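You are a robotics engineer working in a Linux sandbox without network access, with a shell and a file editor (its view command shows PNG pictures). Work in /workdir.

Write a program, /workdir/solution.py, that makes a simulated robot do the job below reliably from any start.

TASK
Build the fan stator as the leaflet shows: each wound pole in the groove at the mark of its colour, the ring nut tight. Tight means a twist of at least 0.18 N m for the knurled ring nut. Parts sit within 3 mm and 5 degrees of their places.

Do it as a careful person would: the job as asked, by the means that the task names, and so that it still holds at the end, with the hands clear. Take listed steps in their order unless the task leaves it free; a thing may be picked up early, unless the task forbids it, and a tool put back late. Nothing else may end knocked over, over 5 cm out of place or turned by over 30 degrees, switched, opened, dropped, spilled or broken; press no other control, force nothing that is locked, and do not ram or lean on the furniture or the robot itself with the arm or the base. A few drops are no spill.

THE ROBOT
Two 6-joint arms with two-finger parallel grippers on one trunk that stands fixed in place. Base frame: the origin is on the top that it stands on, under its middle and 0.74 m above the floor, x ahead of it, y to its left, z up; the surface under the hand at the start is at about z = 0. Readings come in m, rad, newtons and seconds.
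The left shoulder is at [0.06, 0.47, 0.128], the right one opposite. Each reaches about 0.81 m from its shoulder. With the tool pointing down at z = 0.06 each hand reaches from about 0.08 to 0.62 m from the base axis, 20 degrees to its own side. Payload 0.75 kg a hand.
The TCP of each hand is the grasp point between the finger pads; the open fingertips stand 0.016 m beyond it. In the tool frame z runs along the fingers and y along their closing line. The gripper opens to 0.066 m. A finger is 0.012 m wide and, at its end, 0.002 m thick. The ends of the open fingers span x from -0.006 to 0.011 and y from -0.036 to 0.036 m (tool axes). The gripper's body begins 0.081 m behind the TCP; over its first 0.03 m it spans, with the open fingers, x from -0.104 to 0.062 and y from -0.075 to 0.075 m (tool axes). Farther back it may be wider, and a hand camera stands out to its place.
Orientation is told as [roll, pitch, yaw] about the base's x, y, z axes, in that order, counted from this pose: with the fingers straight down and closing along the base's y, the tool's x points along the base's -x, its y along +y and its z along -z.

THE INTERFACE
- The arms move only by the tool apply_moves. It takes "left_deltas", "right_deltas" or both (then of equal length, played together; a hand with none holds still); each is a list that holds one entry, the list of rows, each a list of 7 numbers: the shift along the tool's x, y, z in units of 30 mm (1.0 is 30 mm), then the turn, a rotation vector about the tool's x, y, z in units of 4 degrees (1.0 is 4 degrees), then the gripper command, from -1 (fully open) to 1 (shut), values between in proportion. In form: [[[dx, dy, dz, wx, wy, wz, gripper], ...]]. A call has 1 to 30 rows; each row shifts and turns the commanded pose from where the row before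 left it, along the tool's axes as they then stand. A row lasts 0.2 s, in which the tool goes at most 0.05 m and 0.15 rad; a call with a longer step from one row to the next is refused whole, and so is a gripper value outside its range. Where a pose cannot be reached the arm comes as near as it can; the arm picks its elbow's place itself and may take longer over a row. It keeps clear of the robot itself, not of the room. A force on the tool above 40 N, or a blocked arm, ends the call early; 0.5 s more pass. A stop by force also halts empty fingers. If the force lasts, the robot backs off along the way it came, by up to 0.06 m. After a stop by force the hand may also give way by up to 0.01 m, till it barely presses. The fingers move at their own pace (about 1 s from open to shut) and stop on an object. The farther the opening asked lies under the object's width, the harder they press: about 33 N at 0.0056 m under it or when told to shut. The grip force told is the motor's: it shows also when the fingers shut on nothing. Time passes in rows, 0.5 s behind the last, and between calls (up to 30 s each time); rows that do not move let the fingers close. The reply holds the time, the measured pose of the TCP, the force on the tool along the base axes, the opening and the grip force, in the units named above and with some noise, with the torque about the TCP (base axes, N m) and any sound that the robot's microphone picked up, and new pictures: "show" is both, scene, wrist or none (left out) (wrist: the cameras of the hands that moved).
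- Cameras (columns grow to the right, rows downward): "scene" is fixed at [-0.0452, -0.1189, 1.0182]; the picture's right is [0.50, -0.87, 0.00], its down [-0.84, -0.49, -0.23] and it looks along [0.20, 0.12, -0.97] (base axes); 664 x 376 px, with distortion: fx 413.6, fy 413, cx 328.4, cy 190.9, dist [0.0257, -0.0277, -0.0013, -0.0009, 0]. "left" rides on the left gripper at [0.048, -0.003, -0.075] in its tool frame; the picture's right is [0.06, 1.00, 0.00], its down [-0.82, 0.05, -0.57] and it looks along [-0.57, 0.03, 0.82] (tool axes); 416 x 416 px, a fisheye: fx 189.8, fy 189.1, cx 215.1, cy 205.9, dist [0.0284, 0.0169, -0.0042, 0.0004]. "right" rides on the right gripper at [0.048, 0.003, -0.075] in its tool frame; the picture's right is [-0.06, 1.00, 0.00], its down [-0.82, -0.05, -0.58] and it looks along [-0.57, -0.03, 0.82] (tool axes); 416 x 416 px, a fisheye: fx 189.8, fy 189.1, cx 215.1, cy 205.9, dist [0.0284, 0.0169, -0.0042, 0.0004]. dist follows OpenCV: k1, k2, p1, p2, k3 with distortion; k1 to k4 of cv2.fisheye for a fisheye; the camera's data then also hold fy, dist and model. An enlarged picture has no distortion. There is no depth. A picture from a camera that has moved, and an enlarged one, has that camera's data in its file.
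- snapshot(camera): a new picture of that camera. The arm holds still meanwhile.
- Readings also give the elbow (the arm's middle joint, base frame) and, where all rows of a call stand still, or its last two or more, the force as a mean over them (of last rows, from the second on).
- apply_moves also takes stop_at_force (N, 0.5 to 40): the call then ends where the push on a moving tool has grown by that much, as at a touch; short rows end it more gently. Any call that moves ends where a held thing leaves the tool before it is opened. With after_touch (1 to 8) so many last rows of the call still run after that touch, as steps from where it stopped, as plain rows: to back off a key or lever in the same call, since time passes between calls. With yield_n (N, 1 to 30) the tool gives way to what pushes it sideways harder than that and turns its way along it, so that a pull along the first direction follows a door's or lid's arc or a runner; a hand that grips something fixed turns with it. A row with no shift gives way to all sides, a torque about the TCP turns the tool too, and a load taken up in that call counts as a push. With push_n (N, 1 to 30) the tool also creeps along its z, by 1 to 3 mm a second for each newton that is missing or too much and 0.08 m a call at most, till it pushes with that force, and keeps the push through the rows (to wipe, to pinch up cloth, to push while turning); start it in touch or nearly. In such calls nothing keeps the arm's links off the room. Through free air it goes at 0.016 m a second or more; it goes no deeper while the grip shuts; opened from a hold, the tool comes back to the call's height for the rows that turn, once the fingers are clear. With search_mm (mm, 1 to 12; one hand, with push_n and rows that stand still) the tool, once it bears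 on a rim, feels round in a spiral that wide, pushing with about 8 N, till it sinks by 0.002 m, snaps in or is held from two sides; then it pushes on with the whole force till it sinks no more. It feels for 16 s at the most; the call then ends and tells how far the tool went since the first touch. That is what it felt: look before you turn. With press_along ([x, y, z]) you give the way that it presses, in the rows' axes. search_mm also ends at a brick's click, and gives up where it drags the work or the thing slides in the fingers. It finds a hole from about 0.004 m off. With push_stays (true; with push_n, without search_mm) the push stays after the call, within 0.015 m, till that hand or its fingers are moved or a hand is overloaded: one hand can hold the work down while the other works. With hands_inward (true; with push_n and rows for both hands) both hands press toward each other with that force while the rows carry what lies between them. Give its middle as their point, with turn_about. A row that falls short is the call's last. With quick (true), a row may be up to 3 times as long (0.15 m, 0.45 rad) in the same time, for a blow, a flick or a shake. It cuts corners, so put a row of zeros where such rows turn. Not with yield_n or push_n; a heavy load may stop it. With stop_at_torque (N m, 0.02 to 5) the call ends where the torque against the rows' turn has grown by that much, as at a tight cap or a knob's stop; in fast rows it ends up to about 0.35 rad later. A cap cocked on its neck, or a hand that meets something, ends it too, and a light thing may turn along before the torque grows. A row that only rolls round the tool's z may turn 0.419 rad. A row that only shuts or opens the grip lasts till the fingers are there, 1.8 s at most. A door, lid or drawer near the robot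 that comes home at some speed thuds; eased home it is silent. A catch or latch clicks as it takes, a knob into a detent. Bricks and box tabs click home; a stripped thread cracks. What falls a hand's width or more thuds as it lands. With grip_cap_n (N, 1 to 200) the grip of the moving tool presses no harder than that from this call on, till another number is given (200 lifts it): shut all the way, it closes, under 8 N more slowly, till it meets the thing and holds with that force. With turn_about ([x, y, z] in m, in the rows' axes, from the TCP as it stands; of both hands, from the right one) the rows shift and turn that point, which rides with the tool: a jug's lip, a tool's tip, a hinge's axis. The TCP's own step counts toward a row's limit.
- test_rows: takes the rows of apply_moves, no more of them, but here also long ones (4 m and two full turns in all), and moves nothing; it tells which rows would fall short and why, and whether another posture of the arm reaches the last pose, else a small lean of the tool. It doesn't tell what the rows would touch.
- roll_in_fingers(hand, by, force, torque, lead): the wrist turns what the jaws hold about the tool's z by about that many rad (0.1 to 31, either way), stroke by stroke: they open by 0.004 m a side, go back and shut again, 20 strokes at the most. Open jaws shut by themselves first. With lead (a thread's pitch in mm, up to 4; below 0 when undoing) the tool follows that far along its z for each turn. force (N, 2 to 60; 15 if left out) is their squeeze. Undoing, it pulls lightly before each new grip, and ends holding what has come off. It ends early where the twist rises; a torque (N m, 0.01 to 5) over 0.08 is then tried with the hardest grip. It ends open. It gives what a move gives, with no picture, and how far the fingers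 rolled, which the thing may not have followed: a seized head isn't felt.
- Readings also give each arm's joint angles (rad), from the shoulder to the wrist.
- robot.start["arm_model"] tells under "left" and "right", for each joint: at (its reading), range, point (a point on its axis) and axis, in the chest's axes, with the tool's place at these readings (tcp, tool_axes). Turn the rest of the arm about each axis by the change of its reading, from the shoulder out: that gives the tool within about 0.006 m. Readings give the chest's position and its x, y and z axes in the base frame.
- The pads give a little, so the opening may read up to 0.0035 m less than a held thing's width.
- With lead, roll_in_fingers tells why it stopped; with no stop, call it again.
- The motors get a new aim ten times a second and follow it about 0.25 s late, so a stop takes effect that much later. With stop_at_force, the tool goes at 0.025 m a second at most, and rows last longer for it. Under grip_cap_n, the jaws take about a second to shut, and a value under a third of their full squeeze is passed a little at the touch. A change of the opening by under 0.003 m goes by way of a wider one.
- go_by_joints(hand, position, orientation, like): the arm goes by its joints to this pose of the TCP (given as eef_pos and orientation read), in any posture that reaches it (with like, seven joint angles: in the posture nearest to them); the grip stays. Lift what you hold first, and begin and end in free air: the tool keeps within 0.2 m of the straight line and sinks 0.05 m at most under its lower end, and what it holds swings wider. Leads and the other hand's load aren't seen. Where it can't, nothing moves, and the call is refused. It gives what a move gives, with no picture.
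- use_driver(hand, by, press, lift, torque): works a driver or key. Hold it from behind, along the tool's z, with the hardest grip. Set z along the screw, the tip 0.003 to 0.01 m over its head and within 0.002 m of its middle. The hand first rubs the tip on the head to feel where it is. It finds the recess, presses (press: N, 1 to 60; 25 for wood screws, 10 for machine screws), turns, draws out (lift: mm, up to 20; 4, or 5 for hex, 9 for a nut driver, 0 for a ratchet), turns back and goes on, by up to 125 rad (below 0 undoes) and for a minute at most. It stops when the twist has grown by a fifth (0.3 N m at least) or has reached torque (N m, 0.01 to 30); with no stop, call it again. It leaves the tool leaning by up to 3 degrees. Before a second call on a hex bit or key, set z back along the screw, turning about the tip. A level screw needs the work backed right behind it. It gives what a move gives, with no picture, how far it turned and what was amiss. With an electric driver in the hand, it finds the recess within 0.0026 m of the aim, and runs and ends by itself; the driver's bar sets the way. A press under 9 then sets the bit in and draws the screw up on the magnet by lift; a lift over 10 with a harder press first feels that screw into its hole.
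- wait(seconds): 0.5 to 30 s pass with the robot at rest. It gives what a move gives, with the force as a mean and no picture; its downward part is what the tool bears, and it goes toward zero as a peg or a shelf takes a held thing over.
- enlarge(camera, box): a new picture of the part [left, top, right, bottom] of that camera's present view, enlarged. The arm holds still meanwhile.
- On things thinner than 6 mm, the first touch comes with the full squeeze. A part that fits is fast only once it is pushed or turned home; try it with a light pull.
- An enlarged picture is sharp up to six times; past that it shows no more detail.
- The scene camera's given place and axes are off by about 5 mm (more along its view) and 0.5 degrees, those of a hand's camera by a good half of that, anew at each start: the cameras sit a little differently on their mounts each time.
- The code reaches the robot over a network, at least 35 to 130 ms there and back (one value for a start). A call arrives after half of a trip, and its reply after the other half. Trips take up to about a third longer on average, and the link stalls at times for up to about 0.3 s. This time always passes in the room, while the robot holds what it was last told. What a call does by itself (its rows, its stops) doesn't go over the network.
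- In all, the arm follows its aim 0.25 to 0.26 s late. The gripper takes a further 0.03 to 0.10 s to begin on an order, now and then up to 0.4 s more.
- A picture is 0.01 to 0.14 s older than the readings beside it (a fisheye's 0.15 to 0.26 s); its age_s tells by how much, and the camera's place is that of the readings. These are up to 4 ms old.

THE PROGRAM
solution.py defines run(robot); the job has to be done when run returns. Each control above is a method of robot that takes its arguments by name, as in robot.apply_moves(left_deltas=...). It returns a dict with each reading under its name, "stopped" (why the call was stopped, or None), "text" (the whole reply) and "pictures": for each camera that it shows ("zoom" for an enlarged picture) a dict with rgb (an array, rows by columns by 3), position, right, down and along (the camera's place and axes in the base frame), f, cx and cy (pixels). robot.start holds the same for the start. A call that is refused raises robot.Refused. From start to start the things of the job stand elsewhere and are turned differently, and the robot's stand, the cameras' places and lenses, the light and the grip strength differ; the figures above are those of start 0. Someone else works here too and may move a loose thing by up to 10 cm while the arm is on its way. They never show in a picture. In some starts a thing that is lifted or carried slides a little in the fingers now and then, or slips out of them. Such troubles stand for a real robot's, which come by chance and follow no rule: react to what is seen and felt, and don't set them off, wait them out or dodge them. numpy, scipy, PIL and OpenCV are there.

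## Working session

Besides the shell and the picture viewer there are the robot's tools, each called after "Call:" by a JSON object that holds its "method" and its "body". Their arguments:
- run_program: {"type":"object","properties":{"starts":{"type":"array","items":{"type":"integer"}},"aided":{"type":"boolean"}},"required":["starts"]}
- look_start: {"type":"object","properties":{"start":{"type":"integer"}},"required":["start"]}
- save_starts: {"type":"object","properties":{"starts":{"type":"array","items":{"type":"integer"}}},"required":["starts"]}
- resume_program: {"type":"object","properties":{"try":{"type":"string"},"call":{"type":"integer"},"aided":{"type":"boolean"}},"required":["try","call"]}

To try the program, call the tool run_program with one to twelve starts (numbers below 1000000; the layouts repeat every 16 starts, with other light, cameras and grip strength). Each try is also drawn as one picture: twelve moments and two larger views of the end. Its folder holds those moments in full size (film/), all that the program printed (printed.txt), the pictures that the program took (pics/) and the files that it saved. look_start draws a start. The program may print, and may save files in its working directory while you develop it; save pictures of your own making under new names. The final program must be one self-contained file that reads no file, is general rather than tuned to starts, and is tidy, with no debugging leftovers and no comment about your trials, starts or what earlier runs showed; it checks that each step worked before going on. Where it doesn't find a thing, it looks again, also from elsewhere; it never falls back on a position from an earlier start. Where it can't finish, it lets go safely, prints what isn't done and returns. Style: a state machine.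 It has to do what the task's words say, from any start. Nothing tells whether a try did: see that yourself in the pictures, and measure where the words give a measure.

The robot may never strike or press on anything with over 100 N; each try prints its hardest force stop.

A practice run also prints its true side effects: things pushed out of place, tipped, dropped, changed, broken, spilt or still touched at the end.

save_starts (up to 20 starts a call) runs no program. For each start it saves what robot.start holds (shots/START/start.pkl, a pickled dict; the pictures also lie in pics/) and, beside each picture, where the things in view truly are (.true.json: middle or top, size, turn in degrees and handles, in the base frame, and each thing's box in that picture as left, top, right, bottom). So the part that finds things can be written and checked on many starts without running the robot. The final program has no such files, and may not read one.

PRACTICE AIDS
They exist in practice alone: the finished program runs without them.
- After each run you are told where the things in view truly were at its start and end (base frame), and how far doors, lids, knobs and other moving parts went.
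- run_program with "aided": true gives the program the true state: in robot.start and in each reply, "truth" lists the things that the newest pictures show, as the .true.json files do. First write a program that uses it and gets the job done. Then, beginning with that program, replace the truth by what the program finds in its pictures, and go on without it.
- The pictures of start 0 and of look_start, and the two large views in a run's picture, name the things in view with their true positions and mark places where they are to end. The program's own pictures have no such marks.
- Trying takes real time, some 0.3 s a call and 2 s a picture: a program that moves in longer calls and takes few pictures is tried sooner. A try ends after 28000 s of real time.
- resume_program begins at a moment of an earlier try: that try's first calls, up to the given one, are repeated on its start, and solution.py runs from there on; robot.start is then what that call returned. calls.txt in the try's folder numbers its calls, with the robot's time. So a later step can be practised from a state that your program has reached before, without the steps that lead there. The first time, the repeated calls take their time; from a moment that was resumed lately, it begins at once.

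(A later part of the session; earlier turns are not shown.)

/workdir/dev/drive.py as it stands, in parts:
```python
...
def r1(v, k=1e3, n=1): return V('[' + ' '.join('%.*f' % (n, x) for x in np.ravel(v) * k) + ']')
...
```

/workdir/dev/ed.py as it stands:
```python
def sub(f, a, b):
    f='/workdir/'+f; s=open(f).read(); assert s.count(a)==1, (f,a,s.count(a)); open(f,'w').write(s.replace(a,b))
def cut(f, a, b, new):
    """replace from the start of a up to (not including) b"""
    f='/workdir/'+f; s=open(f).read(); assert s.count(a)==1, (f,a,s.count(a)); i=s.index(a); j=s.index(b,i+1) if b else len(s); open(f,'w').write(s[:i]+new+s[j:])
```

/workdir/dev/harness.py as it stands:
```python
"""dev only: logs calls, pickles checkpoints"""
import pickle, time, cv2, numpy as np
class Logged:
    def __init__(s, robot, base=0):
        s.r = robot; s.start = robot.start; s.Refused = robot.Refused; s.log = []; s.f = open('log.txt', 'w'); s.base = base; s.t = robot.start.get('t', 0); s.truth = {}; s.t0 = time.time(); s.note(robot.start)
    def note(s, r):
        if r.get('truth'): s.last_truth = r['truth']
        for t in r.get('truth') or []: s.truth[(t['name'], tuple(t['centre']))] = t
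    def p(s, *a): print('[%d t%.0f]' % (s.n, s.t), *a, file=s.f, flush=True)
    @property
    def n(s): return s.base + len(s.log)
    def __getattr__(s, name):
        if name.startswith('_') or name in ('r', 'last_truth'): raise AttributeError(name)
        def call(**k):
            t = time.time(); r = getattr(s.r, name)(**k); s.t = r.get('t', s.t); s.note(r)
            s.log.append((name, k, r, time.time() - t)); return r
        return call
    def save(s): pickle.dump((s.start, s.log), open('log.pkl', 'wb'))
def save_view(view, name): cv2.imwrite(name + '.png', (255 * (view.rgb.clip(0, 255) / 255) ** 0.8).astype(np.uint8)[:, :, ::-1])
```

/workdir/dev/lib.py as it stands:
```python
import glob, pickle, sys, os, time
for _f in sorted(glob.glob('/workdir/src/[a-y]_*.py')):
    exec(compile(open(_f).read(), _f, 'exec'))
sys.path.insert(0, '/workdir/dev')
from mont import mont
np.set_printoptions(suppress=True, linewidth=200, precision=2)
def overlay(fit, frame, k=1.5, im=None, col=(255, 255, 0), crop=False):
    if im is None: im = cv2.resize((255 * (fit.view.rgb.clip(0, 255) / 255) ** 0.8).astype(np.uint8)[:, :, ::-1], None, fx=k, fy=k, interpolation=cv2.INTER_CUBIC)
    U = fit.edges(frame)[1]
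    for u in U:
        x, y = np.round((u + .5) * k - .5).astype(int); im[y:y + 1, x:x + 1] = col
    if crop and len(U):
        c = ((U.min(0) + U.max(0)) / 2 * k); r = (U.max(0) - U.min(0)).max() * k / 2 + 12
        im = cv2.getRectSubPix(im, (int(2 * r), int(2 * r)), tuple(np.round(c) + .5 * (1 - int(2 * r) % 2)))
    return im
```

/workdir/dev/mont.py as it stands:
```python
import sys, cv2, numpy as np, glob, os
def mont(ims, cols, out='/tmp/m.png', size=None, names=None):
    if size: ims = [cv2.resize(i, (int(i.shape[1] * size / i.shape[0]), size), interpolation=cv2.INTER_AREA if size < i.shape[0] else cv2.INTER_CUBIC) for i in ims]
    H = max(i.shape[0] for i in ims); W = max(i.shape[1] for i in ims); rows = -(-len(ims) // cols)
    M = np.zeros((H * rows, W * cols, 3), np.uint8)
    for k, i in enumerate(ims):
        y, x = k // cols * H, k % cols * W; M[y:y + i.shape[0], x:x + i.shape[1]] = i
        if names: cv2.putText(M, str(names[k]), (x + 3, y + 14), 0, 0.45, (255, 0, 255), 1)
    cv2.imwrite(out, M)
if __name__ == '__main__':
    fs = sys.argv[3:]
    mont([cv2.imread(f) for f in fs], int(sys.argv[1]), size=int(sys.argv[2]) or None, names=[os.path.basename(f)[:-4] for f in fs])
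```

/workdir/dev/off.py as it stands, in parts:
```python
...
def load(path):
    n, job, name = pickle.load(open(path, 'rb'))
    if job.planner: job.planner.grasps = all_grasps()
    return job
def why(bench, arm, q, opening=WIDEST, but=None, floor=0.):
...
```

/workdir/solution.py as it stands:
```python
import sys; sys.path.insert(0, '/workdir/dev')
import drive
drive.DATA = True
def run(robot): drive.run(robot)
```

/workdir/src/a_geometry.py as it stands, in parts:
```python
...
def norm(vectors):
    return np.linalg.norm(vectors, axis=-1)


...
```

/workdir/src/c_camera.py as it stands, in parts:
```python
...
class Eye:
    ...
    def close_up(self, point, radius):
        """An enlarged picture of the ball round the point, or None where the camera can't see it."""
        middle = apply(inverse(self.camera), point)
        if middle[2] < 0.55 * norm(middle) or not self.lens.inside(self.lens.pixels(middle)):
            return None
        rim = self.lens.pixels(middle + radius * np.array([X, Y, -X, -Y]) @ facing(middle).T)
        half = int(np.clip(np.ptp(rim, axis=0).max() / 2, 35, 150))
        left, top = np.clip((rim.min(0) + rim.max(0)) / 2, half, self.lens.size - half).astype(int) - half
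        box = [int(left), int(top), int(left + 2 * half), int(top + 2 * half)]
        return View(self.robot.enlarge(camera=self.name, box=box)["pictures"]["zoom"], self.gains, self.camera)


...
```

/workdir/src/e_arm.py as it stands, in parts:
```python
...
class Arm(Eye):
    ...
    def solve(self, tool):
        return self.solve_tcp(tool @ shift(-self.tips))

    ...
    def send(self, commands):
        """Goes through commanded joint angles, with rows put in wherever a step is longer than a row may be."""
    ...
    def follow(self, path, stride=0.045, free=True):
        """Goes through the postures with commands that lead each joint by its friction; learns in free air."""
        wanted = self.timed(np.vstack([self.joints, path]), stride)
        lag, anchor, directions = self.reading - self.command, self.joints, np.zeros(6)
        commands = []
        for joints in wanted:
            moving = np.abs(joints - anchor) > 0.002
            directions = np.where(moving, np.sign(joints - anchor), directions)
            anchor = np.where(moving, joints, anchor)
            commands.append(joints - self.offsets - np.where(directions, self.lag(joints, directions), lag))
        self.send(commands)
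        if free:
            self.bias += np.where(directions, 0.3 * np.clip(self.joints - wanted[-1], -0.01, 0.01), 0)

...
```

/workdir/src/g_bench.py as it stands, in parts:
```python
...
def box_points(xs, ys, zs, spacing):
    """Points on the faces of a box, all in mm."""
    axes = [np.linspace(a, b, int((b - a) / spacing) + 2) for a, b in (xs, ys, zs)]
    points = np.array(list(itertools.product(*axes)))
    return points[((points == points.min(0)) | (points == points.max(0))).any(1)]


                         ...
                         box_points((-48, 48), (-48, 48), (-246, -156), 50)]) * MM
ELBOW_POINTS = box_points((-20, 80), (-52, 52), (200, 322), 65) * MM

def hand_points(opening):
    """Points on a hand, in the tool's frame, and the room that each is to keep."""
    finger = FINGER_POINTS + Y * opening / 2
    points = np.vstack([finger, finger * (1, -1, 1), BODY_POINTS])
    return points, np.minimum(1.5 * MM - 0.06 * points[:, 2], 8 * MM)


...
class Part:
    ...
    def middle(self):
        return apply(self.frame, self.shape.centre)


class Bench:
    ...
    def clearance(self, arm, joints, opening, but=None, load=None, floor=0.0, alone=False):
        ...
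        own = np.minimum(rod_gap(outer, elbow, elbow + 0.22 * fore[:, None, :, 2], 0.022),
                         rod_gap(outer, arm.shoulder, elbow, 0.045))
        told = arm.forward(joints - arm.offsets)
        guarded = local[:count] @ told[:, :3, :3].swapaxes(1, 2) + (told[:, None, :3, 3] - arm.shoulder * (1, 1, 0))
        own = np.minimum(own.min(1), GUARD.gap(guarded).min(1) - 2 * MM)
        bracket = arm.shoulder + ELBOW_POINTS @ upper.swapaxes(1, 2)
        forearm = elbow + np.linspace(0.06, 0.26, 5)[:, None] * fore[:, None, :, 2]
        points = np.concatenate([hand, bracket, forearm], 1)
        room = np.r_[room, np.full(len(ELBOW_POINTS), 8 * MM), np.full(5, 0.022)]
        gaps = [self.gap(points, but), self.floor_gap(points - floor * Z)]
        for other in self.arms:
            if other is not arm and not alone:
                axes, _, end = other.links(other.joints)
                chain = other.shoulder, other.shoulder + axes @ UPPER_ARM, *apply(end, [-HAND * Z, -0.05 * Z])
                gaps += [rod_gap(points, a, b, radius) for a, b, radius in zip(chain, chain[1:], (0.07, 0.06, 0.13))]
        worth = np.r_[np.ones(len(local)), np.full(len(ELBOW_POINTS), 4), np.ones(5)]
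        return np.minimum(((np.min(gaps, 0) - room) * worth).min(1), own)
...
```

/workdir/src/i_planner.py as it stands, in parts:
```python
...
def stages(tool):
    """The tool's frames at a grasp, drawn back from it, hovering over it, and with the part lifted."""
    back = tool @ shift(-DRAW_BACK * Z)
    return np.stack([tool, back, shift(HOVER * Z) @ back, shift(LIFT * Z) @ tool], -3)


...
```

```bash
cd /workdir && awk -F'[][ ]' '$2>=206 && $2<=250' runs/032_start6/log.txt | cut -c1-190; echo; awk -F'[][ ]' '$2>=425 && $2<=466' runs/032_start4/log.txt | cut -c1-190
```

```text
[207 t308]   track hub True 0.71 [274.6 -8.6 -0.2]
[207 t308]   MISFIT 0.8 13.7 0.4 [1.1 0.2] [-0.0 -0.2 -0.4]
[208 t308]   load yellow pole True [0.61 0.63 0.63 0.63] [243.2 -34.5 54.3] up [-0.01 0.00 1.00] true-err [4 1 0] tilt 0 hold [47.8 -0.2 30.6] [0.16 0.00 -0.99] 
[208 t308]   MISFIT 0.5 13.9 0.4 [0.9 0.1] [-0.1 0.2 -0.3]
[209 t312]   play left {'push_n': 5} [] tool [237.0 -39.6 50.6] op 0.0111 T 0.12
[211 t312]   track hub True 0.70 [274.3 -8.5 -0.0]
[211 t312]   MISFIT 0.4 2.2 0.5 [0.6 0.4] [0.4 -0.0 0.3]
[212 t312]   load yellow pole True [0.57 0.60 0.60 0.59] [243.5 -34.6 42.8] up [-0.00 0.01 1.00] true-err [4 1 -0] tilt 0 hold [47.7 -0.2 30.6] [0.17 0.00 -0.99] 
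[212 t312]   MISFIT 0.4 2.2 0.5 [0.6 0.3] [0.3 0.1 0.3]
[212 t312] STATE release real 383
[215 t318] STATE check_seat real 386
[216 t318]   track hub True 0.73 [274.1 -8.6 0.3]
[217 t318]   height yellow pole 1.1 0.40 true-err [4 2 1] tilt 0
[217 t318] STATE choose real 388
[217 t318]   PLAN ('0.4', 'right', 'yellow pole', [162 -270 21], 'up', [-0.0 0.0 1.0], 'z', [0.0 0.0 -1.0], 'y', [0 1 0], [47 0 32], 'op 26', 'seat') cpu 0.2
[217 t318] STATE approach real 389
[220 t324]   examine right yellow pole OK 1.08 [160 -269 22] ('up', [0.01 0.00 1.00], 'low', [-0.3]) true-err [-3 2 -1] tilt 0 cpu 0.7
[221 t324] STATE grasp real 394
[223 t327]   track yellow pole True 0.46 [164.0 -269.1 22.8] up [0.01 0.00 1.00] true-err [1 2 -0] tilt 0
[225 t330]   close_in err [-0.2 1.2 -0.4] [0.0 0.2 0.1]
[226 t331]   play right {'grip_cap_n': 200} [] tool [165.9 -276.8 33.1] op 0.0111 T -0.04
[228 t333]   load yellow pole True [0.67 0.63 0.64] [164.5 -267.6 85.2] up [0.01 0.00 1.00] true-err [2 2 0] tilt 0 hold [47.4 -0.1 32.5] [-0.01 0.01 -1.00] 
[228 t333] STATE carry real 401
[230 t339]   track hub True 0.62 [274.7 -8.5 -1.0]
[230 t339]   MISFIT 3.3 61.2 0.6 [3.2 1.9] [0.2 0.2 -0.5]
[231 t339]   load yellow pole True [0.46 0.52 0.51] [265.4 32.8 101.4] up [-0.00 0.00 1.00] true-err [4 1 -1] tilt 1 hold [47.7 0.0 32.1] [-0.01 0.00 -1.00] 
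[231 t339] STATE align real 407
[233 t342]   track hub True 0.63 [275.0 -9.0 -0.9]
[233 t342]   MISFIT 1.5 26.4 0.5 [1.8 -0.6] [0.2 0.4 -0.2]
[234 t342]   load yellow pole True [0.44 0.45 0.45] [268.2 31.6 66.3] up [-0.00 -0.00 1.00] true-err [4 1 -1] tilt 1 hold [47.7 0.0 32.1] [-0.01 0.00 -1.00] 
[234 t342]   MISFIT 1.5 26.4 0.5 [1.8 -0.6] [0.2 0.4 -0.2]
[238 t349]   track hub True 0.61 [275.2 -8.3 0.4]
[238 t349]   MISFIT 1.4 30.6 0.7 [-0.3 -1.3] [-0.4 -0.1 0.5]
[239 t349]   load yellow pole True [0.44 0.38 0.42] [269.2 30.1 72.1] up [0.01 -0.01 1.00] true-err [5 1 0] tilt 0 hold [47.7 -0.0 32.1] [-0.01 0.00 -1.00] 
[239 t349]   MISFIT 1.4 30.6 0.6 [-0.3 -1.2] [-0.4 -0.1 0.5]
[241 t352]   track hub True 0.66 [274.5 -8.6 -0.1]
[241 t352]   MISFIT 1.1 32.7 0.3 [1.3 -0.7] [0.1 -0.2 0.2]
[242 t352]   load yellow pole True [0.40 0.37 0.41] [268.4 31.2 73.7] up [0.01 0.00 1.00] true-err [4 1 -0] tilt 0 hold [47.7 -0.0 32.1] [-0.01 0.00 -1.00] 
[242 t352]   MISFIT 1.1 32.7 0.3 [1.3 -0.7] [0.1 -0.2 0.2]
[242 t352] STATE lower real 423
[244 t358]   play right {'push_n': 3.5} [] tool [266.3 38.7 54.1] op 0.0111 T -0.06
[246 t359]   track hub True 0.60 [274.3 -9.0 -0.2]
[246 t359]   MISFIT 0.7 2.3 0.3 [-0.2 0.1] [-0.2 0.2 0.0]
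[247 t359]   load yellow pole True [0.44 0.45 0.42 0.35] [267.6 29.6 43.0] up [0.00 -0.01 1.00] true-err [5 1 -0] tilt 0 hold [47.7 0.1 32.1] [-0.01 0.00 -1.00] 
[247 t359]   MISFIT 0.7 2.4 0.4 [-0.3 0.0] [-0.2 0.2 0.2]
[247 t359] STATE release real 429
[250 t364] STATE check_seat real 432

[425 t625]   play left {'grip_cap_n': 200} [] tool [318.7 278.3 41.2] op 0.011 T -0.01
[427 t628]   load blue pole True [0.57 0.57 0.57] [322.0 279.7 91.1] up [-0.00 -0.01 1.00] true-err [2 -0 2] tilt 0 hold [45.6 0.1 31.4] [0.00 0.01 -1.00] 
[427 t628] STATE carry real 684
[429 t630]   track hub True 0.62 [269.1 -14.1 -0.7]
[429 t630]   MISFIT 4.2 62.9 0.9 [0.5 -4.2] [0.5 0.1 0.8]
[430 t630]   load blue pole True [0.62 0.60 0.43] [241.3 14.5 103.1] up [0.00 0.00 1.00] true-err [3 1 0] tilt 1 hold [45.6 0.1 31.4] [0.00 0.01 -1.00] 
[430 t630] STATE align real 688
[432 t633]   track hub True 0.59 [274.1 -9.9 -0.5]
[432 t633]   MISFIT 7.5 30.3 0.8 [2.0 7.4] [-0.1 -0.8 -0.2]
[433 t633]   load blue pole True [0.55 0.55 0.52] [237.6 11.4 70.6] up [0.01 -0.00 1.00] true-err [3 0 1] tilt 1 hold [45.6 0.1 31.3] [0.00 0.01 -1.00] 
[433 t633]   MISFIT 7.6 30.3 0.8 [2.0 7.4] [-0.0 -0.7 -0.2]
[437 t640]   track hub True 0.70 [273.8 -10.1 0.4]
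[437 t640]   MISFIT 1.0 31.5 0.4 [-0.3 -0.7] [0.2 0.2 -0.2]
[438 t640]   load blue pole True [0.57 0.43 0.58] [244.1 15.7 72.6] up [-0.00 0.00 1.00] true-err [3 -0 1] tilt 0 hold [45.6 0.1 31.3] [0.00 0.01 -1.00] 
[438 t640]   MISFIT 1.0 31.5 0.4 [-0.3 -0.7] [0.2 0.2 -0.2]
[438 t640] STATE lower real 701
[440 t646]   play left {'push_n': 3.5} [] tool [235.6 19.3 68.3] op 0.011 T -0.01
[442 t646]   track hub True 0.65 [274.6 -9.5 0.5]
[442 t646]   MISFIT 2.6 18.7 0.3 [2.5 1.5] [-0.2 0.1 -0.2]
[443 t646]   load blue pole True [0.36 0.53 0.37] [241.2 16.0 60.1] up [-0.03 -0.00 1.00] true-err [3 -0 0] tilt 2 hold [45.5 0.1 31.3] [0.03 0.00 -1.00] 
[443 t646]   MISFIT 2.1 19.4 1.7 [1.8 1.6] [0.1 1.7 0.0]
[444 t665]   play left {'push_n': 4, 'search_mm': 3} ['the left tool went since the first touch: [-0.0019, 0.003, -0.0098]'] tool [235.8 20.9 57.8] op 0.011 T 0.01
[446 t666]   track hub True 0.77 [273.6 -9.5 0.6]
[446 t666]   MISFIT 0.7 9.8 4.7 [1.1 0.0] [-0.1 4.7 0.4]
[447 t666]   load blue pole True [0.30 0.31 0.50 0.47] [241.5 16.7 50.7] up [-0.13 -0.01 0.99] true-err [3 -0 -0] tilt 7 hold [45.7 0.1 30.8] [0.08 0.00 -1.00] 
[447 t666]   MISFIT 0.6 11.6 7.6 [-0.2 0.0] [-0.2 7.6 0.4]
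[448 t668] STATE align real 736
[450 t670]   track hub True 0.71 [274.0 -9.7 0.3]
[450 t670]   MISFIT 2.4 34.5 0.9 [-0.9 -2.1] [-0.4 0.7 -0.4]
[451 t670]   load blue pole True [0.58 0.56 0.59] [245.4 16.4 75.5] up [-0.01 -0.01 1.00] true-err [3 -1 1] tilt 0 hold [45.8 0.1 30.8] [0.08 0.00 -1.00] 
[451 t670]   MISFIT 2.4 34.5 0.9 [-0.9 -2.1] [-0.4 0.7 -0.4]
[455 t677]   track hub True 0.71 [274.0 -9.9 0.3]
[455 t677]   MISFIT 1.2 31.5 0.4 [-0.2 1.1] [-0.0 -0.3 0.1]
[456 t677]   load blue pole True [0.57 0.56 0.57] [243.1 14.1 72.7] up [0.01 -0.00 1.00] true-err [3 0 -0] tilt 1 hold [45.8 0.1 30.8] [0.08 0.00 -1.00] 
[456 t677]   MISFIT 1.2 31.5 0.3 [-0.2 1.1] [-0.0 -0.3 0.1]
[458 t680]   track hub True 0.68 [274.1 -10.0 0.4]
[458 t680]   MISFIT 0.3 31.3 0.2 [0.4 0.3] [-0.1 -0.0 0.1]
[459 t680]   load blue pole True [0.55 0.56 0.55] [243.1 15.1 72.5] up [0.00 -0.00 1.00] true-err [3 0 1] tilt 0 hold [45.8 0.1 30.7] [0.08 0.00 -1.00] 
[459 t680]   MISFIT 0.3 31.3 0.2 [0.4 0.3] [-0.1 -0.0 0.1]
[459 t680] STATE lower real 753
[461 t686]   play left {'push_n': 3.5} [] tool [237.9 20.1 48.7] op 0.011 T -0.09
[463 t687]   track hub True 0.74 [274.0 -9.7 0.5]
[463 t687]   MISFIT 0.7 -0.4 0.5 [1.1 0.2] [0.1 0.2 -0.4]
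[464 t687]   load blue pole True [0.45 0.46 0.44 0.45] [243.0 16.0 41.4] up [0.00 -0.00 1.00] true-err [4 -0 0] tilt 0 hold [46.2 0.1 30.2] [0.07 0.00 -1.00] 
[464 t687]   MISFIT 0.4 0.0 0.2 [0.8 0.1] [0.1 -0.1 -0.2]
[464 t687] STATE release real 763
```

```bash
cd /workdir/dev && python mont.py 3 520 ../runs/032_start4/z429_hub.jpg ../runs/032_start4/z432_hub.jpg $(ls ../runs/032_start4/z*_hub.jpg | tail -1) && grep -h "track hub" ../runs/032_start{0,3,4,9,6}/log.txt | awk '{print $5,$6}' | sort | uniq -c | head -12
```

```text
      2 False 0.34
      1 False 0.35
      1 True 0.35
      3 True 0.37
      1 True 0.38
      1 True 0.39
      1 True 0.40
      2 True 0.41
      2 True 0.42
      3 True 0.43
      3 True 0.44
      2 True 0.45
```

View /tmp/m.png

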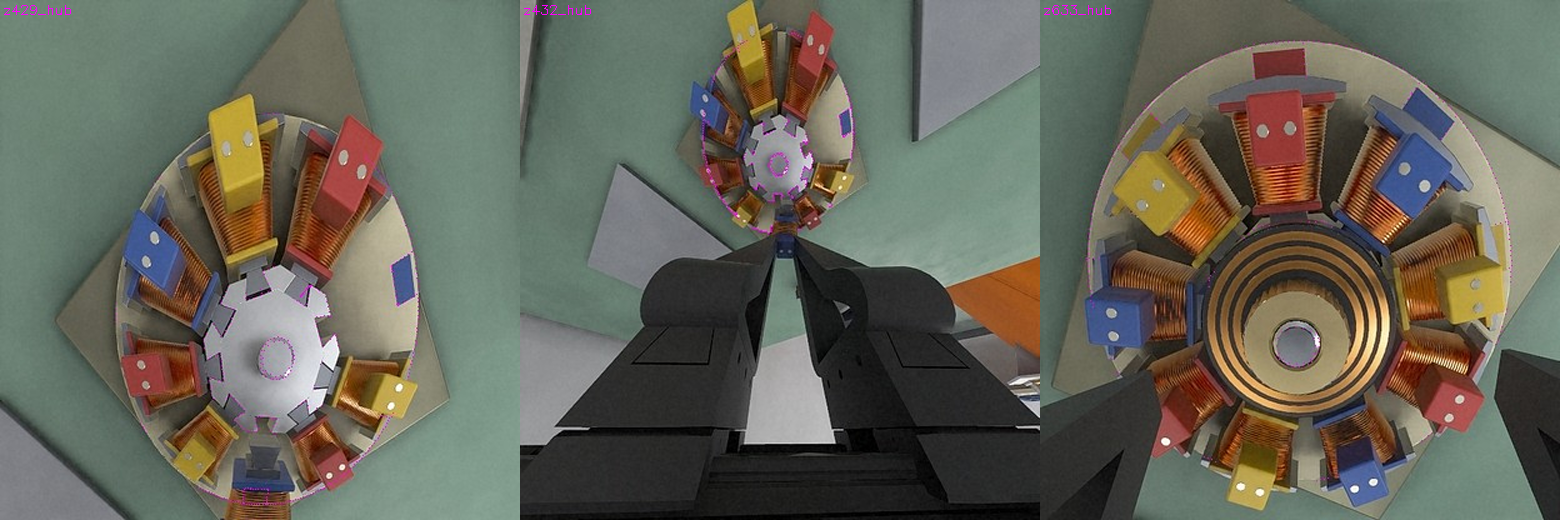

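```bash
cd /workdir/dev && cat > t_why2.py <<'E'
from off import *
from drive import r1
import collections
job=load('/workdir/runs/%s.pkl'%sys.argv[1]); P=job.planner; B=job.bench
tgt=np.array([float(x) for x in sys.argv[2:4]])/1e3
part=min(B.parts,key=lambda p:norm(p.middle[:2]-tgt)); print(part.name,r1(part.middle),r1(part.frame[:3,:3].T,1,2))
for arm in P.arms:
    print(arm.name,r1(arm.limits,1,2),r1(arm.offsets))
    G=P.grasps[part.shape]; c=collections.Counter()
    for g in G:
        tool=part.frame@g.frame; lean=np.arccos(-tool[2,2])/DEG
        if lean>62: continue
        q=arm.solve(stages(tool))
        if np.isnan(q).any(): c['nan']+=1; continue
        room=np.minimum(q-arm.limits[0],arm.limits[1]-q)
        if room.min()<.03: c['limit J%d stage %d'%(room.min(0).argmin()+1,room.min(1).argmin())]+=1; continue
        if np.ptp(q,axis=0).max()>.7: c['ptp']+=1; continue
        w=[why(B,arm,x,g.opening,part) for x in q]
        k=int(np.argmin([x[0] for x in w]))
        print('w%.0f op%.0f lean %.0f'%(g.width*1e3,g.opening*1e3,lean),r1(g.frame[:3,3],1e3,0),'z',r1(tool[:3,2],1,1),'x',r1(tool[:3,0],1,1),k,w[k])
    print(c)
E
ls ../runs/032_start7/ck* | tail -3; python t_why2.py 032_start7/ck0332 165 328 > /tmp/o.txt; wc -l /tmp/o.txt; head -3 /tmp/o.txt; grep -v "^w" /tmp/o.txt | tail -3; grep "^w" /tmp/o.txt | awk '{for(i=1;i<=NF;i++) if($i ~ /^\(-?[0-9.]+,$/){v=substr($i,2)+0; break}; print v, $0}' | sort -rn | head -24 | cut -c1-200
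```

```text
../runs/032_start7/ck0335.pkl
../runs/032_start7/ck0338.pkl
../runs/032_start7/ck0341.pkl
105 /tmp/o.txt
yellow pole [166.5 327.8 11.7] [-0.50 -0.81 0.31 0.16 0.26 0.95 -0.85 0.52 0.00]
left [-2.93 -1.70 0.45 -2.93 0.20 -2.93 2.93 1.10 2.99 2.93 2.08 2.93] [37.9 12.3 -9.4 -94.5 -28.4 21.1]
w14 op28 lean 23 [47 -3 40] z [0.1 -0.4 -0.9] x [-0.9 0.4 -0.2] 3 (np.float64(-144.6), [(-36.1, 'ROOM', 'arm'), (0.7, 'PEDESTAL', (62, 13, -106))])
Counter({'limit J3 stage 0': 46, 'limit J6 stage 3': 40, 'limit J1 stage 1': 14})
right [-2.93 -1.70 0.45 -2.93 0.20 -2.93 2.93 1.10 2.99 2.93 2.08 2.93] [-3.6 4.9 -11.0 -11.0 18.3 -29.4]
Counter({'nan': 200})
62 w45 op59 lean 57 [46 -0 22] z [0.4 0.7 -0.5] x [-0.3 -0.5 -0.8] 0 (np.float64(-12.8), [(-12.8, 'POLE', (62, -13, -106)), (2.2, 'floor', (62, -13, -88))])
62 w45 op59 lean 57 [44 -1 22] z [0.4 0.7 -0.5] x [-0.3 -0.5 -0.8] 0 (np.float64(-13.0), [(-13.0, 'POLE', (62, -13, -106)), (0.8, 'floor', (62, -13, -88))])
62 w45 op59 lean 42 [46 -0 22] z [0.3 0.6 -0.7] x [-0.4 -0.6 -0.7] 0 (np.float64(-3.5), [(-3.5, 'POLE', (62, -13, -106)), (4.9, 'floor', (0, -31, 0))])
62 w45 op59 lean 42 [44 -1 22] z [0.3 0.6 -0.7] x [-0.4 -0.6 -0.7] 0 (np.float64(-3.3), [(-3.3, 'POLE', (62, -13, -106)), (4.2, 'floor', (0, -31, 0))])
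62 w45 op53 lean 57 [46 -0 22] z [0.4 0.7 -0.5] x [-0.3 -0.5 -0.8] 0 (np.float64(-12.8), [(-12.8, 'POLE', (62, -13, -106)), (2.2, 'floor', (62, -13, -88))])
62 w45 op53 lean 57 [44 -1 22] z [0.4 0.7 -0.5] x [-0.3 -0.5 -0.8] 0 (np.float64(-13.0), [(-13.0, 'POLE', (62, -13, -106)), (0.8, 'floor', (62, -13, -88))])
62 w45 op53 lean 42 [46 -0 22] z [0.3 0.6 -0.7] x [-0.4 -0.6 -0.7] 0 (np.float64(-3.5), [(-3.5, 'POLE', (62, -13, -106)), (7.1, 'floor', (-5, -28, 0))])
62 w45 op53 lean 42 [44 -1 22] z [0.3 0.6 -0.7] x [-0.4 -0.6 -0.7] 0 (np.float64(-3.3), [(-3.3, 'POLE', (62, -13, -106)), (5.5, 'floor', (-5, -28, 0))])
39.8 w45 op53 lean 12 [45 -3 22] z [0.1 0.2 -1.0] x [0.5 0.8 0.2] 2 (np.float64(-51.3), [(-12.8, 'ROOM', 'arm'), (39.8, 'PEDESTAL', (8, -38, -95))])
39.2 w45 op59 lean 12 [45 -3 22] z [0.1 0.2 -1.0] x [0.5 0.8 0.2] 2 (np.float64(-51.3), [(-12.8, 'ROOM', 'arm'), (39.2, 'PEDESTAL', (0, -32, -80))])
39 w45 op59 lean 12 [45 -3 22] z [0.1 0.2 -1.0] x [-0.5 -0.8 -0.2] 2 (np.float64(-48.0), [(-12.0, 'ROOM', 'arm'), (39.0, 'MAST', (48, 13, -97))])
39 w45 op53 lean 12 [45 -3 22] z [0.1 0.2 -1.0] x [-0.5 -0.8 -0.2] 2 (np.float64(-48.0), [(-12.0, 'ROOM', 'arm'), (39.0, 'MAST', (48, 13, -97))])
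38.5 w45 op59 lean 27 [44 -2 22] z [0.2 0.4 -0.9] x [0.5 0.8 0.5] 3 (np.float64(-28.1), [(-7.0, 'ROOM', 'arm'), (38.5, 'MAST', (0, 48, -156))])
38.5 w45 op53 lean 27 [44 -2 22] z [0.2 0.4 -0.9] x [0.5 0.8 0.5] 3 (np.float64(-28.1), [(-7.0, 'ROOM', 'arm'), (38.5, 'MAST', (0, 48, -156))])
38.5 w38 op52 lean 23 [40 -3 16] z [-0.4 -0.1 -0.9] x [-0.8 0.6 0.3] 3 (np.float64(-24.0), [(-6.0, 'ROOM', 'arm'), (38.5, 'LEAFLET', (-124, -36, -139))])
38.5 w38 op46 lean 23 [40 -3 16] z [-0.4 -0.1 -0.9] x [-0.8 0.6 0.3] 3 (np.float64(-24.0), [(-6.0, 'ROOM', 'arm'), (38.5, 'LEAFLET', (-124, -36, -139))])
38 w38 op52 lean 23 [40 -0 15] z [-0.4 -0.1 -0.9] x [-0.8 0.6 0.3] 3 (np.float64(-25.2), [(-6.3, 'ROOM', 'arm'), (38.0, 'floor', (-73, 36, -114))])
38 w38 op46 lean 23 [40 -0 15] z [-0.4 -0.1 -0.9] x [-0.8 0.6 0.3] 3 (np.float64(-25.2), [(-6.3, 'ROOM', 'arm'), (38.0, 'floor', (-73, 36, -114))])
37.9 w45 op59 lean 12 [46 -0 22] z [0.1 0.2 -1.0] x [-0.5 -0.8 -0.2] 2 (np.float64(-46.6), [(-11.6, 'ROOM', 'arm'), (37.9, 'MAST', (48, 13, -97))])
37.9 w45 op53 lean 12 [46 -0 22] z [0.1 0.2 -1.0] x [-0.5 -0.8 -0.2] 2 (np.float64(-46.6), [(-11.6, 'ROOM', 'arm'), (37.9, 'MAST', (48, 13, -97))])
37.6 w45 op59 lean 12 [46 -0 22] z [0.1 0.2 -1.0] x [0.5 0.8 0.2] 2 (np.float64(-50.4), [(-12.6, 'ROOM', 'arm'), (37.6, 'PEDESTAL', (8, -77, -121))])
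37.6 w45 op53 lean 12 [46 -0 22] z [0.1 0.2 -1.0] x [0.5 0.8 0.2] 2 (np.float64(-50.4), [(-12.6, 'ROOM', 'arm'), (37.6, 'PEDESTAL', (8, -77, -121))])
37.3 w45 op59 lean 27 [44 -2 22] z [0.2 0.4 -0.9] x [-0.5 -0.8 -0.5] 3 (np.float64(-45.6), [(-11.4, 'ROOM', 'arm'), (37.3, 'MAST', (25, -38, -121))])
37.3 w45 op53 lean 27 [44 -2 22] z [0.2 0.4 -0.9] x [-0.5 -0.8 -0.5] 3 (np.float64(-45.6), [(-11.4, 'ROOM', 'arm'), (37.3, 'MAST', (25, -38, -121))])
```

```bash
cd /workdir && cat dev/layouts.py | head -30; ls shots | tr '\n' ' '; python - <<'E'
import json,glob,numpy as np
for s in (13,14):
    T={}
    for f in glob.glob('shots/%d/pics/*.true.json'%s):
        d=json.load(open(f)); d=d if isinstance(d,list) else d.get('things',d)
        for t in d: T[(t['name'],tuple(t['centre']))]=t
    print(s)
    for t in T.values():
        c=np.array(t['centre']); print('  ',t['name'],c,t['yaw'],t.get('tilt'),t['size'],'L %.3f R %.3f'%(np.hypot(c[0]-.06,c[1]-.47),np.hypot(c[0]-.06,c[1]+.47)))
E
```

```text
import json,glob,pickle
import numpy as np
def layout(i):
    T={}
    for f in glob.glob(f'/workdir/shots/{i}/pics/*.true.json')+glob.glob(f'/workdir/shots/{i}/*.true.json'):
        d=json.load(open(f))
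        d=d if isinstance(d,list) else d.get('things',d)
        for t in d: T[(t['name'],tuple(t['centre']))]=t
    return list(T.values())
if __name__=='__main__':
    import matplotlib; matplotlib.use('Agg')
0 1 10 11 12 13 14 15 2 3 4 5 6 7 8 9 13
   red wound pole [0.345 0.172 0.031] -105.0 0 [0.038, 0.034, 0.045] L 0.412 R 0.702
   yellow wound pole [0.195 0.26  0.031] -30.0 0 [0.038, 0.034, 0.045] L 0.250 R 0.742
   blue wound pole [ 0.271 -0.336  0.031] -6.0 0 [0.038, 0.034, 0.045] L 0.833 R 0.250
   red wound pole [0.176 0.079 0.012] -65.0 90 [0.038, 0.034, 0.045] L 0.408 R 0.561
   yellow wound pole [ 0.1   -0.325  0.023] -131.0 0 [0.038, 0.034, 0.045] L 0.796 R 0.150
   blue wound pole [0.3   0.315 0.023] 124.0 0 [0.038, 0.034, 0.045] L 0.286 R 0.821
   red wound pole [ 0.201 -0.231  0.031] 54.0 0 [0.038, 0.034, 0.045] L 0.715 R 0.277
   yellow wound pole [0.344 0.102 0.031] -84.0 0 [0.038, 0.034, 0.045] L 0.465 R 0.639
   blue wound pole [0.121 0.141 0.023] -129.0 0 [0.038, 0.034, 0.045] L 0.335 R 0.614
   connection ring [ 0.327 -0.243  0.013] -19.0 0 [0.054, 0.054, 0.01] L 0.761 R 0.350
   knurled ring nut [ 0.355 -0.396  0.012] 92.0 27 [0.028, 0.028, 0.013] L 0.915 R 0.304
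   pole board [0.288 0.179 0.004] -83.0 0 [0.2, 0.17, 0.008] L 0.370 R 0.688
   ring board [ 0.28  -0.298  0.004] -84.0 0 [0.2, 0.17, 0.008] L 0.799 R 0.279
   varnish tin [0.64 0.47 0.06] -78.0 0 [0.1, 0.1, 0.12] L 0.580 R 1.105
   grease tin [ 0.66 -0.56  0.03] -78.0 0 [0.072, 0.072, 0.06] L 1.192 R 0.607
   flux tin [ 0.59  -0.64   0.018] -78.0 0 [0.056, 0.056, 0.035] L 1.230 R 0.557
14
   red wound pole [0.242 0.151 0.031] -75.0 0 [0.038, 0.034, 0.045] L 0.367 R 0.647
   yellow wound pole [0.081 0.319 0.023] -37.0 0 [0.038, 0.034, 0.045] L 0.152 R 0.789
   blue wound pole [ 0.086 -0.277  0.019] 87.0 90 [0.038, 0.034, 0.045] L 0.747 R 0.195
   red wound pole [0.158 0.107 0.031] -140.0 0 [0.038, 0.034, 0.045] L 0.376 R 0.585
   yellow wound pole [ 0.196 -0.3    0.031] 98.0 0 [0.038, 0.034, 0.045] L 0.782 R 0.218
   blue wound pole [0.373 0.318 0.023] -12.0 0 [0.038, 0.034, 0.045] L 0.348 R 0.848
   red wound pole [ 0.064 -0.167  0.023] 31.0 0 [0.038, 0.034, 0.045] L 0.637 R 0.303
   yellow wound pole [0.262 0.067 0.031] 75.0 0 [0.038, 0.034, 0.045] L 0.451 R 0.574
   blue wound pole [0.03  0.182 0.023] -118.0 0 [0.038, 0.034, 0.045] L 0.290 R 0.653
   connection ring [ 0.245 -0.229  0.013] -74.0 0 [0.054, 0.054, 0.01] L 0.723 R 0.304
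   knurled ring nut [ 0.257 -0.303  0.015] 82.0 0 [0.028, 0.028, 0.013] L 0.798 R 0.258
   varnish tin [0.59 0.47 0.06] -78.0 0 [0.1, 0.1, 0.12] L 0.530 R 1.079
   ring board [ 0.22  -0.275  0.004] -90.0 0 [0.2, 0.17, 0.008] L 0.762 R 0.252
   pole board [0.239 0.155 0.004] -99.0 0 [0.2, 0.17, 0.008] L 0.362 R 0.650
```

Call:
{"method": "look_start", "body": {"start": 14}}

```text
t: 0.0
left_eef_pos: [0.2978, 0.4697, 0.2045]
left_orientation: [0.002, -0.487, -0.002]
left_wrist_force: [0.7, -0.6, 0.1]
left_wrist_torque: [0.01, -0.02, 0.01]
left_opening: 0.0659
left_grip_force: 0.1
left_joint angles: [0.003, -0.73, 0.0, 2.335, -0.002, 1.049, 0.002]
left_elbow: [-0.0949, 0.4699, 0.391]
right_eef_pos: [0.3299, -0.3841, 0.3381]
right_orientation: [-0.004, 0.007, 0.0]
right_wrist_force: [-0.9, -0.6, 0.9]
right_wrist_torque: [-0.01, -0.03, 0.02]
right_opening: 0.0659
right_grip_force: 0.1
right_joint angles: [0.309, -0.185, 0.0, 1.403, -0.002, 1.932, 0.307]
right_elbow: [0.063, -0.469, 0.434]
chest position: [-0.0001, -0.0001, 0.1279]
chest axes: [[1.0, -0.0002, 0.0], [0.0002, 1.0, 0.0], [0.0, 0.0, 1.0]]
pictures: runs/033_start14/pics/000_scene.png, runs/033_start14/pics/000_right.png, runs/033_start14/pics/000_left.png
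```

```bash
cd /workdir/dev && python mont.py 3 560 ../runs/033_start14/pics/000_scene.png ../runs/033_start14/pics/000_left.png ../runs/033_start14/pics/000_right.png; ls ../runs | tr '\n' ' '; ls ../runs/012*
```

```text
002_start13 003_start13 004_start3 005_start3 006_start3 007_start0 007_start1 007_start15 007_start8 007_start9 008_start6 009_start6 010_start10 010_start13 010_start6 011_start13 012_start13 013_start6 014_start6 015_start6 016_start0 016_start13 016_start6 017_start6 018_start6 019_start6 020_start6 021_start6 022_start6 023_start0 024_start0 025_start0 025_start1 025_start2 025_start3 025_start4 025_start5 025_start6 025_start7 026_start5 026_start6 027_start1 027_start11 027_start12 027_start5 027_start6 027_start8 028_start1 029_start0 029_start2 029_start3 029_start4 029_start7 029_start9 030_start4 031_start0 032_start0 032_start3 032_start4 032_start6 032_start7 032_start9 033_start14 calls.txt
film
film.png
log.pkl
log.txt
pics
printed.txt
solution.py
```

View /tmp/m.png

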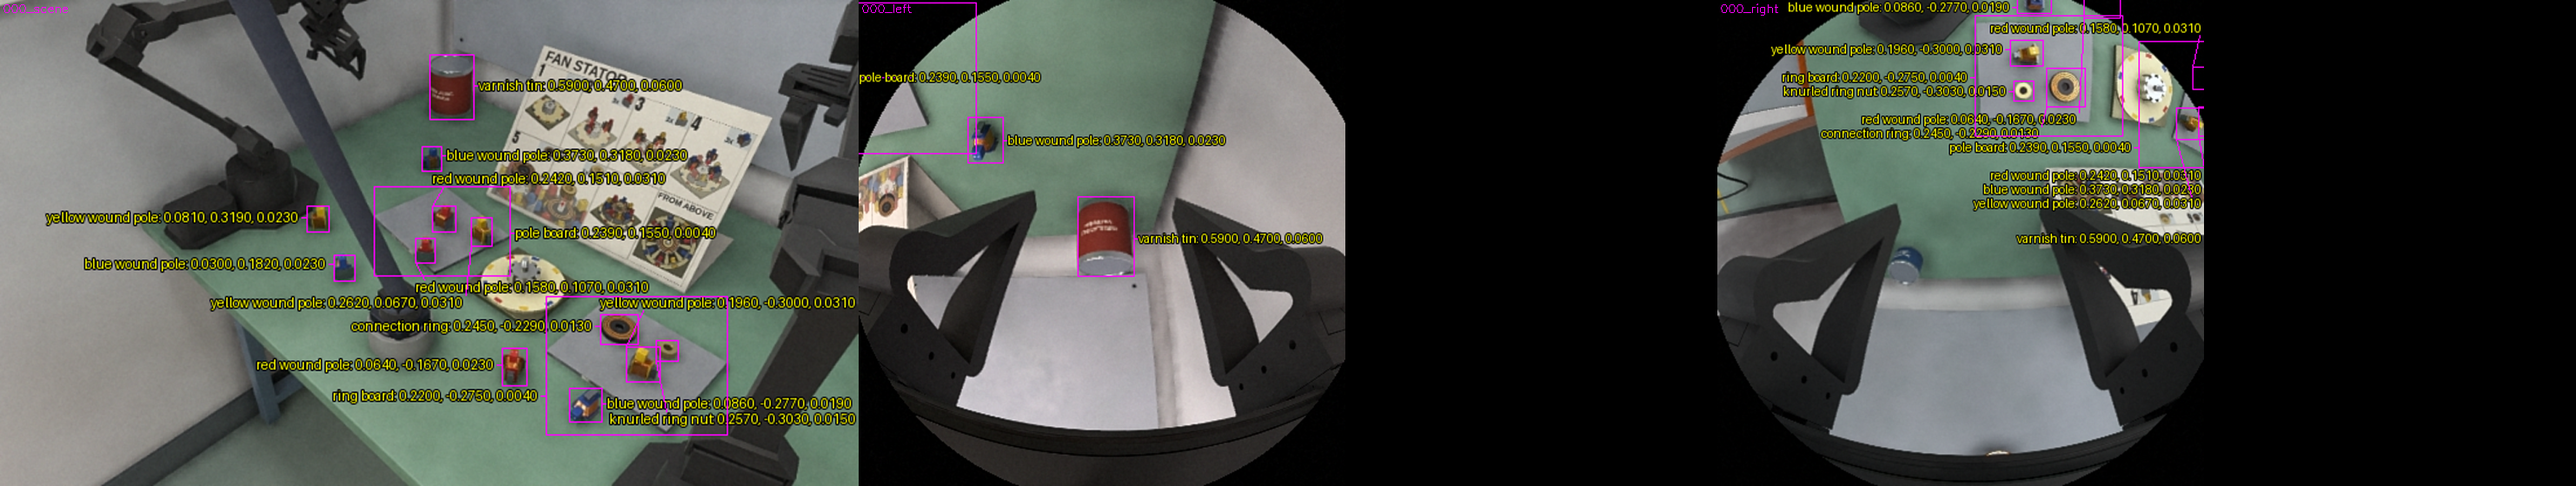

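```bash
cd /workdir && cat runs/012_start13/solution.py | head -70; cut -c1-220 runs/012_start13/log.txt | head -70
```

```text
import sys; sys.path.insert(0, '/workdir/dev')
from x4 import run
[2 t4] [ 0.   -0.75  2.5 ] [ 0.01 -0.76  2.51] [ 8. -5. 13.]  []
[3 t5] [ 0.04 -0.62  2.37] [ 0.04 -0.63  2.38] [ 2. -8. 12.]  []
[4 t6] [ 0.04 -0.56  2.31] [ 0.04 -0.56  2.32] [ 0. -2. 14.]  []
[5 t8] [ 0.04 -0.53  2.28] [ 0.05 -0.53  2.3 ] [ 8.  0. 16.]  []
[6 t8] [ 0.04 -0.5   2.25] [ 0.05 -0.5   2.26] [ 6.  2. 13.]  []
[7 t10] [ 0.04 -0.47  2.22] [ 0.04 -0.47  2.23] [ 5. -3. 15.]  []
[8 t11] [ 0.04 -0.44  2.19] [ 0.04 -0.47  2.21] [  0. -28.  17.]  ['the left upper arm leant on something, up to 16 N']
[9 t13] [ 0.04 -0.62  2.37] [ 0.03 -0.6   2.37] [-6. 17. -5.]  ['the left upper arm leant on something, up to 16 N']
[10 t14] [ 0.   -0.62  2.37] [ 0.01 -0.61  2.37] [ 8. 14.  0.]  []
[11 t15] [ 0.   -0.56  2.31] [ 0.01 -0.56  2.33] [ 5. -4. 17.]  []
[12 t16] [ 0.   -0.53  2.28] [ 0.   -0.53  2.29] [ 4. -1. 12.]  []
[13 t17] [ 0.   -0.5   2.25] [ 0.   -0.51  2.26] [ 2. -6. 14.]  []
[14 t18] [ 0.   -0.47  2.22] [ 0.   -0.48  2.23] [ 0. -6. 15.]  []
[15 t19] [ 0.   -0.44  2.19] [-0.   -0.45  2.21] [-1. -5. 15.]  []
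[16 t20] [ 0.   -0.41  2.16] [-0.01 -0.43  2.18] [ -7. -16.  17.]  ['the left upper arm leant on something, up to 12 N']
[17 t22] [ 0.   -0.62  2.37] [ 0.   -0.6   2.37] [ 1. 17.  0.]  ['the left upper arm leant on something, up to 15 N']
[18 t23] [-0.04 -0.62  2.37] [-0.04 -0.61  2.37] [-3. 12.  4.]  []
[19 t24] [-0.04 -0.56  2.31] [-0.04 -0.56  2.33] [ 1. -4. 15.]  []
[20 t25] [-0.04 -0.53  2.28] [-0.04 -0.53  2.3 ] [ 2. -4. 17.]  []
[21 t26] [-0.04 -0.5   2.25] [-0.04 -0.5   2.27] [-0. -4. 19.]  []
[22 t28] [-0.04 -0.47  2.22] [-0.04 -0.47  2.23] [-1. -2. 14.]  []
[23 t29] [-0.04 -0.44  2.19] [-0.04 -0.44  2.2 ] [-2. -2. 13.]  []
[24 t30] [-0.04 -0.41  2.16] [-0.04 -0.41  2.17] [-3.  2. 15.]  []
[25 t31] [-0.04 -0.38  2.13] [-0.04 -0.39  2.14] [ -5. -10.  11.]  ['the left upper arm leant on something, up to 11 N']
[26 t32] [-0.04 -0.62  2.37] [-0.04 -0.6   2.37] [ 1. 23. -1.]  ['the left upper arm leant on something, up to 12 N']
[27 t34] [-0.08 -0.62  2.37] [-0.08 -0.6   2.37] [ 3. 19.  3.]  []
[28 t35] [-0.08 -0.56  2.31] [-0.08 -0.56  2.33] [ 4. -5. 21.]  []
[29 t36] [-0.08 -0.53  2.28] [-0.07 -0.54  2.3 ] [ 6. -8. 23.]  []
[30 t37] [-0.08 -0.5   2.25] [-0.07 -0.51  2.27] [  9. -11.  24.]  []
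[31 t38] [-0.08 -0.47  2.22] [-0.07 -0.48  2.24] [ 11. -10.  20.]  []
[32 t39] [-0.08 -0.44  2.19] [-0.07 -0.45  2.21] [ 14. -12.  21.]  []
[33 t40] [-0.08 -0.41  2.16] [-0.07 -0.42  2.18] [ 15. -13.  22.]  []
[34 t41] [-0.08 -0.38  2.13] [-0.06 -0.39  2.15] [ 18. -12.  20.]  []
[35 t42] [-0.08 -0.35  2.1 ] [-0.06 -0.37  2.13] [ 18. -24.  27.]  ['the left upper arm leant on something, up to 21 N']
[36 t44] [-0.08 -0.62  2.37] [-0.06 -0.38  2.13] [0. 0. 0.] stopped in row 3 (left hand): the arm wa ['the left upper arm leant on something, up to 37 N']
[37 t45] [-0.12 -0.62  2.37] [-0.09 -0.6   2.35] [ 31.  18. -24.]  []
[38 t46] [-0.12 -0.56  2.31] [-0.1  -0.57  2.32] [25. -8. 10.]  []
[39 t47] [-0.12 -0.53  2.28] [-0.1  -0.54  2.3 ] [ 25. -11.  19.]  []
[40 t48] [-0.12 -0.5   2.25] [-0.09 -0.52  2.28] [0. 0. 0.] stopped in row 2 (left hand): the force  []
[41 t50] [-0.12 -0.62  2.37] [-0.09 -0.62  2.36] [ 28.   1. -10.]  []
```

```bash
cd /workdir
grep -n "stages\|LIFT\|HOVER" src/*.py | cut -c1-170; python - <<'E'
import sys; sys.path.insert(0,'dev')
from ed import *
# settle before pictures
sub('src/e_arm.py','''        self.send(commands)
        if free:''','''        self.send(commands + commands[-1:] * (2 if stride > 0.02 else 1))
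        if free:''')
# enlargement keeps off the fisheye's rim
sub('src/c_camera.py','''        left, top = np.clip((rim.min(0) + rim.max(0)) / 2, half, self.lens.size - half).astype(int) - half
''','''        # A large box that reaches to a fisheye's rim comes out coarse.
        leeway = np.maximum(1.35 * self.lens.focus - 1.7 * half, 0)
        centre = np.clip((rim.min(0) + rim.max(0)) / 2, self.lens.middle - leeway, self.lens.middle + leeway)
        left, top = np.clip(centre, half, self.lens.size - half).astype(int) - half
''')
sub('src/c_camera.py','half = int(np.clip(np.ptp(rim, axis=0).max() / 2, 35, 150))','half = int(np.clip(np.ptp(rim, axis=0).max() / 2, 35, 145))')
# elbow
sub('src/g_bench.py','ELBOW_POINTS = box_points((-20, 80), (-52, 52), (200, 322), 65) * MM','ELBOW_POINTS = np.vstack([box_points((-15, 75), (-53, 53), (200, 308), 60), box_points((-15, 75), (-47, 47), (317, 318), 20)]) * MM')
sub('src/g_bench.py','np.full(len(ELBOW_POINTS), 8 * MM)','np.full(len(ELBOW_POINTS), 6 * MM)')
sub('dev/off.py','np.full(len(ELBOW_POINTS), 8 * MM)','np.full(len(ELBOW_POINTS), 6 * MM)')
E
cd dev; python -c "
from lib import *
print(len(ELBOW_POINTS), len(hand_points(.06)[0]))"
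```

```text
src/i_planner.py:3:DRAW_BACK, HOVER, LIFT = 25 * MM, 40 * MM, 60 * MM
src/i_planner.py:55:def stages(tool):
src/i_planner.py:58:    return np.stack([tool, back, shift(HOVER * Z) @ back, shift(LIFT * Z) @ tool], -3)
src/i_planner.py:115:        joints = arm.solve(stages(tools[near]))
src/i_planner.py:123:        joints = arm.solve(stages(frame @ grasp.frame))
src/m_job.py:81:        for frame in stages(arm.tool)[1:3]:
src/m_job.py:207:        if not self.travel(arm, arm.solve(stages(planned)[2])):
src/m_job.py:221:        arm.glide(stages(part.frame @ grasp.frame)[1])
src/m_job.py:224:            arm.glide(shift(HOVER * Z) @ arm.tool)
src/m_job.py:233:        arm.glide(shift(LIFT * Z) @ arm.tool, 0.008)
src/m_job.py:272:        if not self.travel(arm, arm.solve(shift(LIFT * Z) @ stand @ inverse(part.hold))):
src/m_job.py:312:        height = LET_GO[part.shape] + LIFT
src/m_job.py:326:            arm.rise_to(self.aim(LET_GO[part.shape] + LIFT)[2, 3])
src/m_job.py:327:            arm.glide(self.aim(LET_GO[part.shape] + LIFT))
src/m_job.py:424:        if not self.travel(arm, arm.solve(shift(HOVER * Z) @ self.over_nut())):
98 422
```

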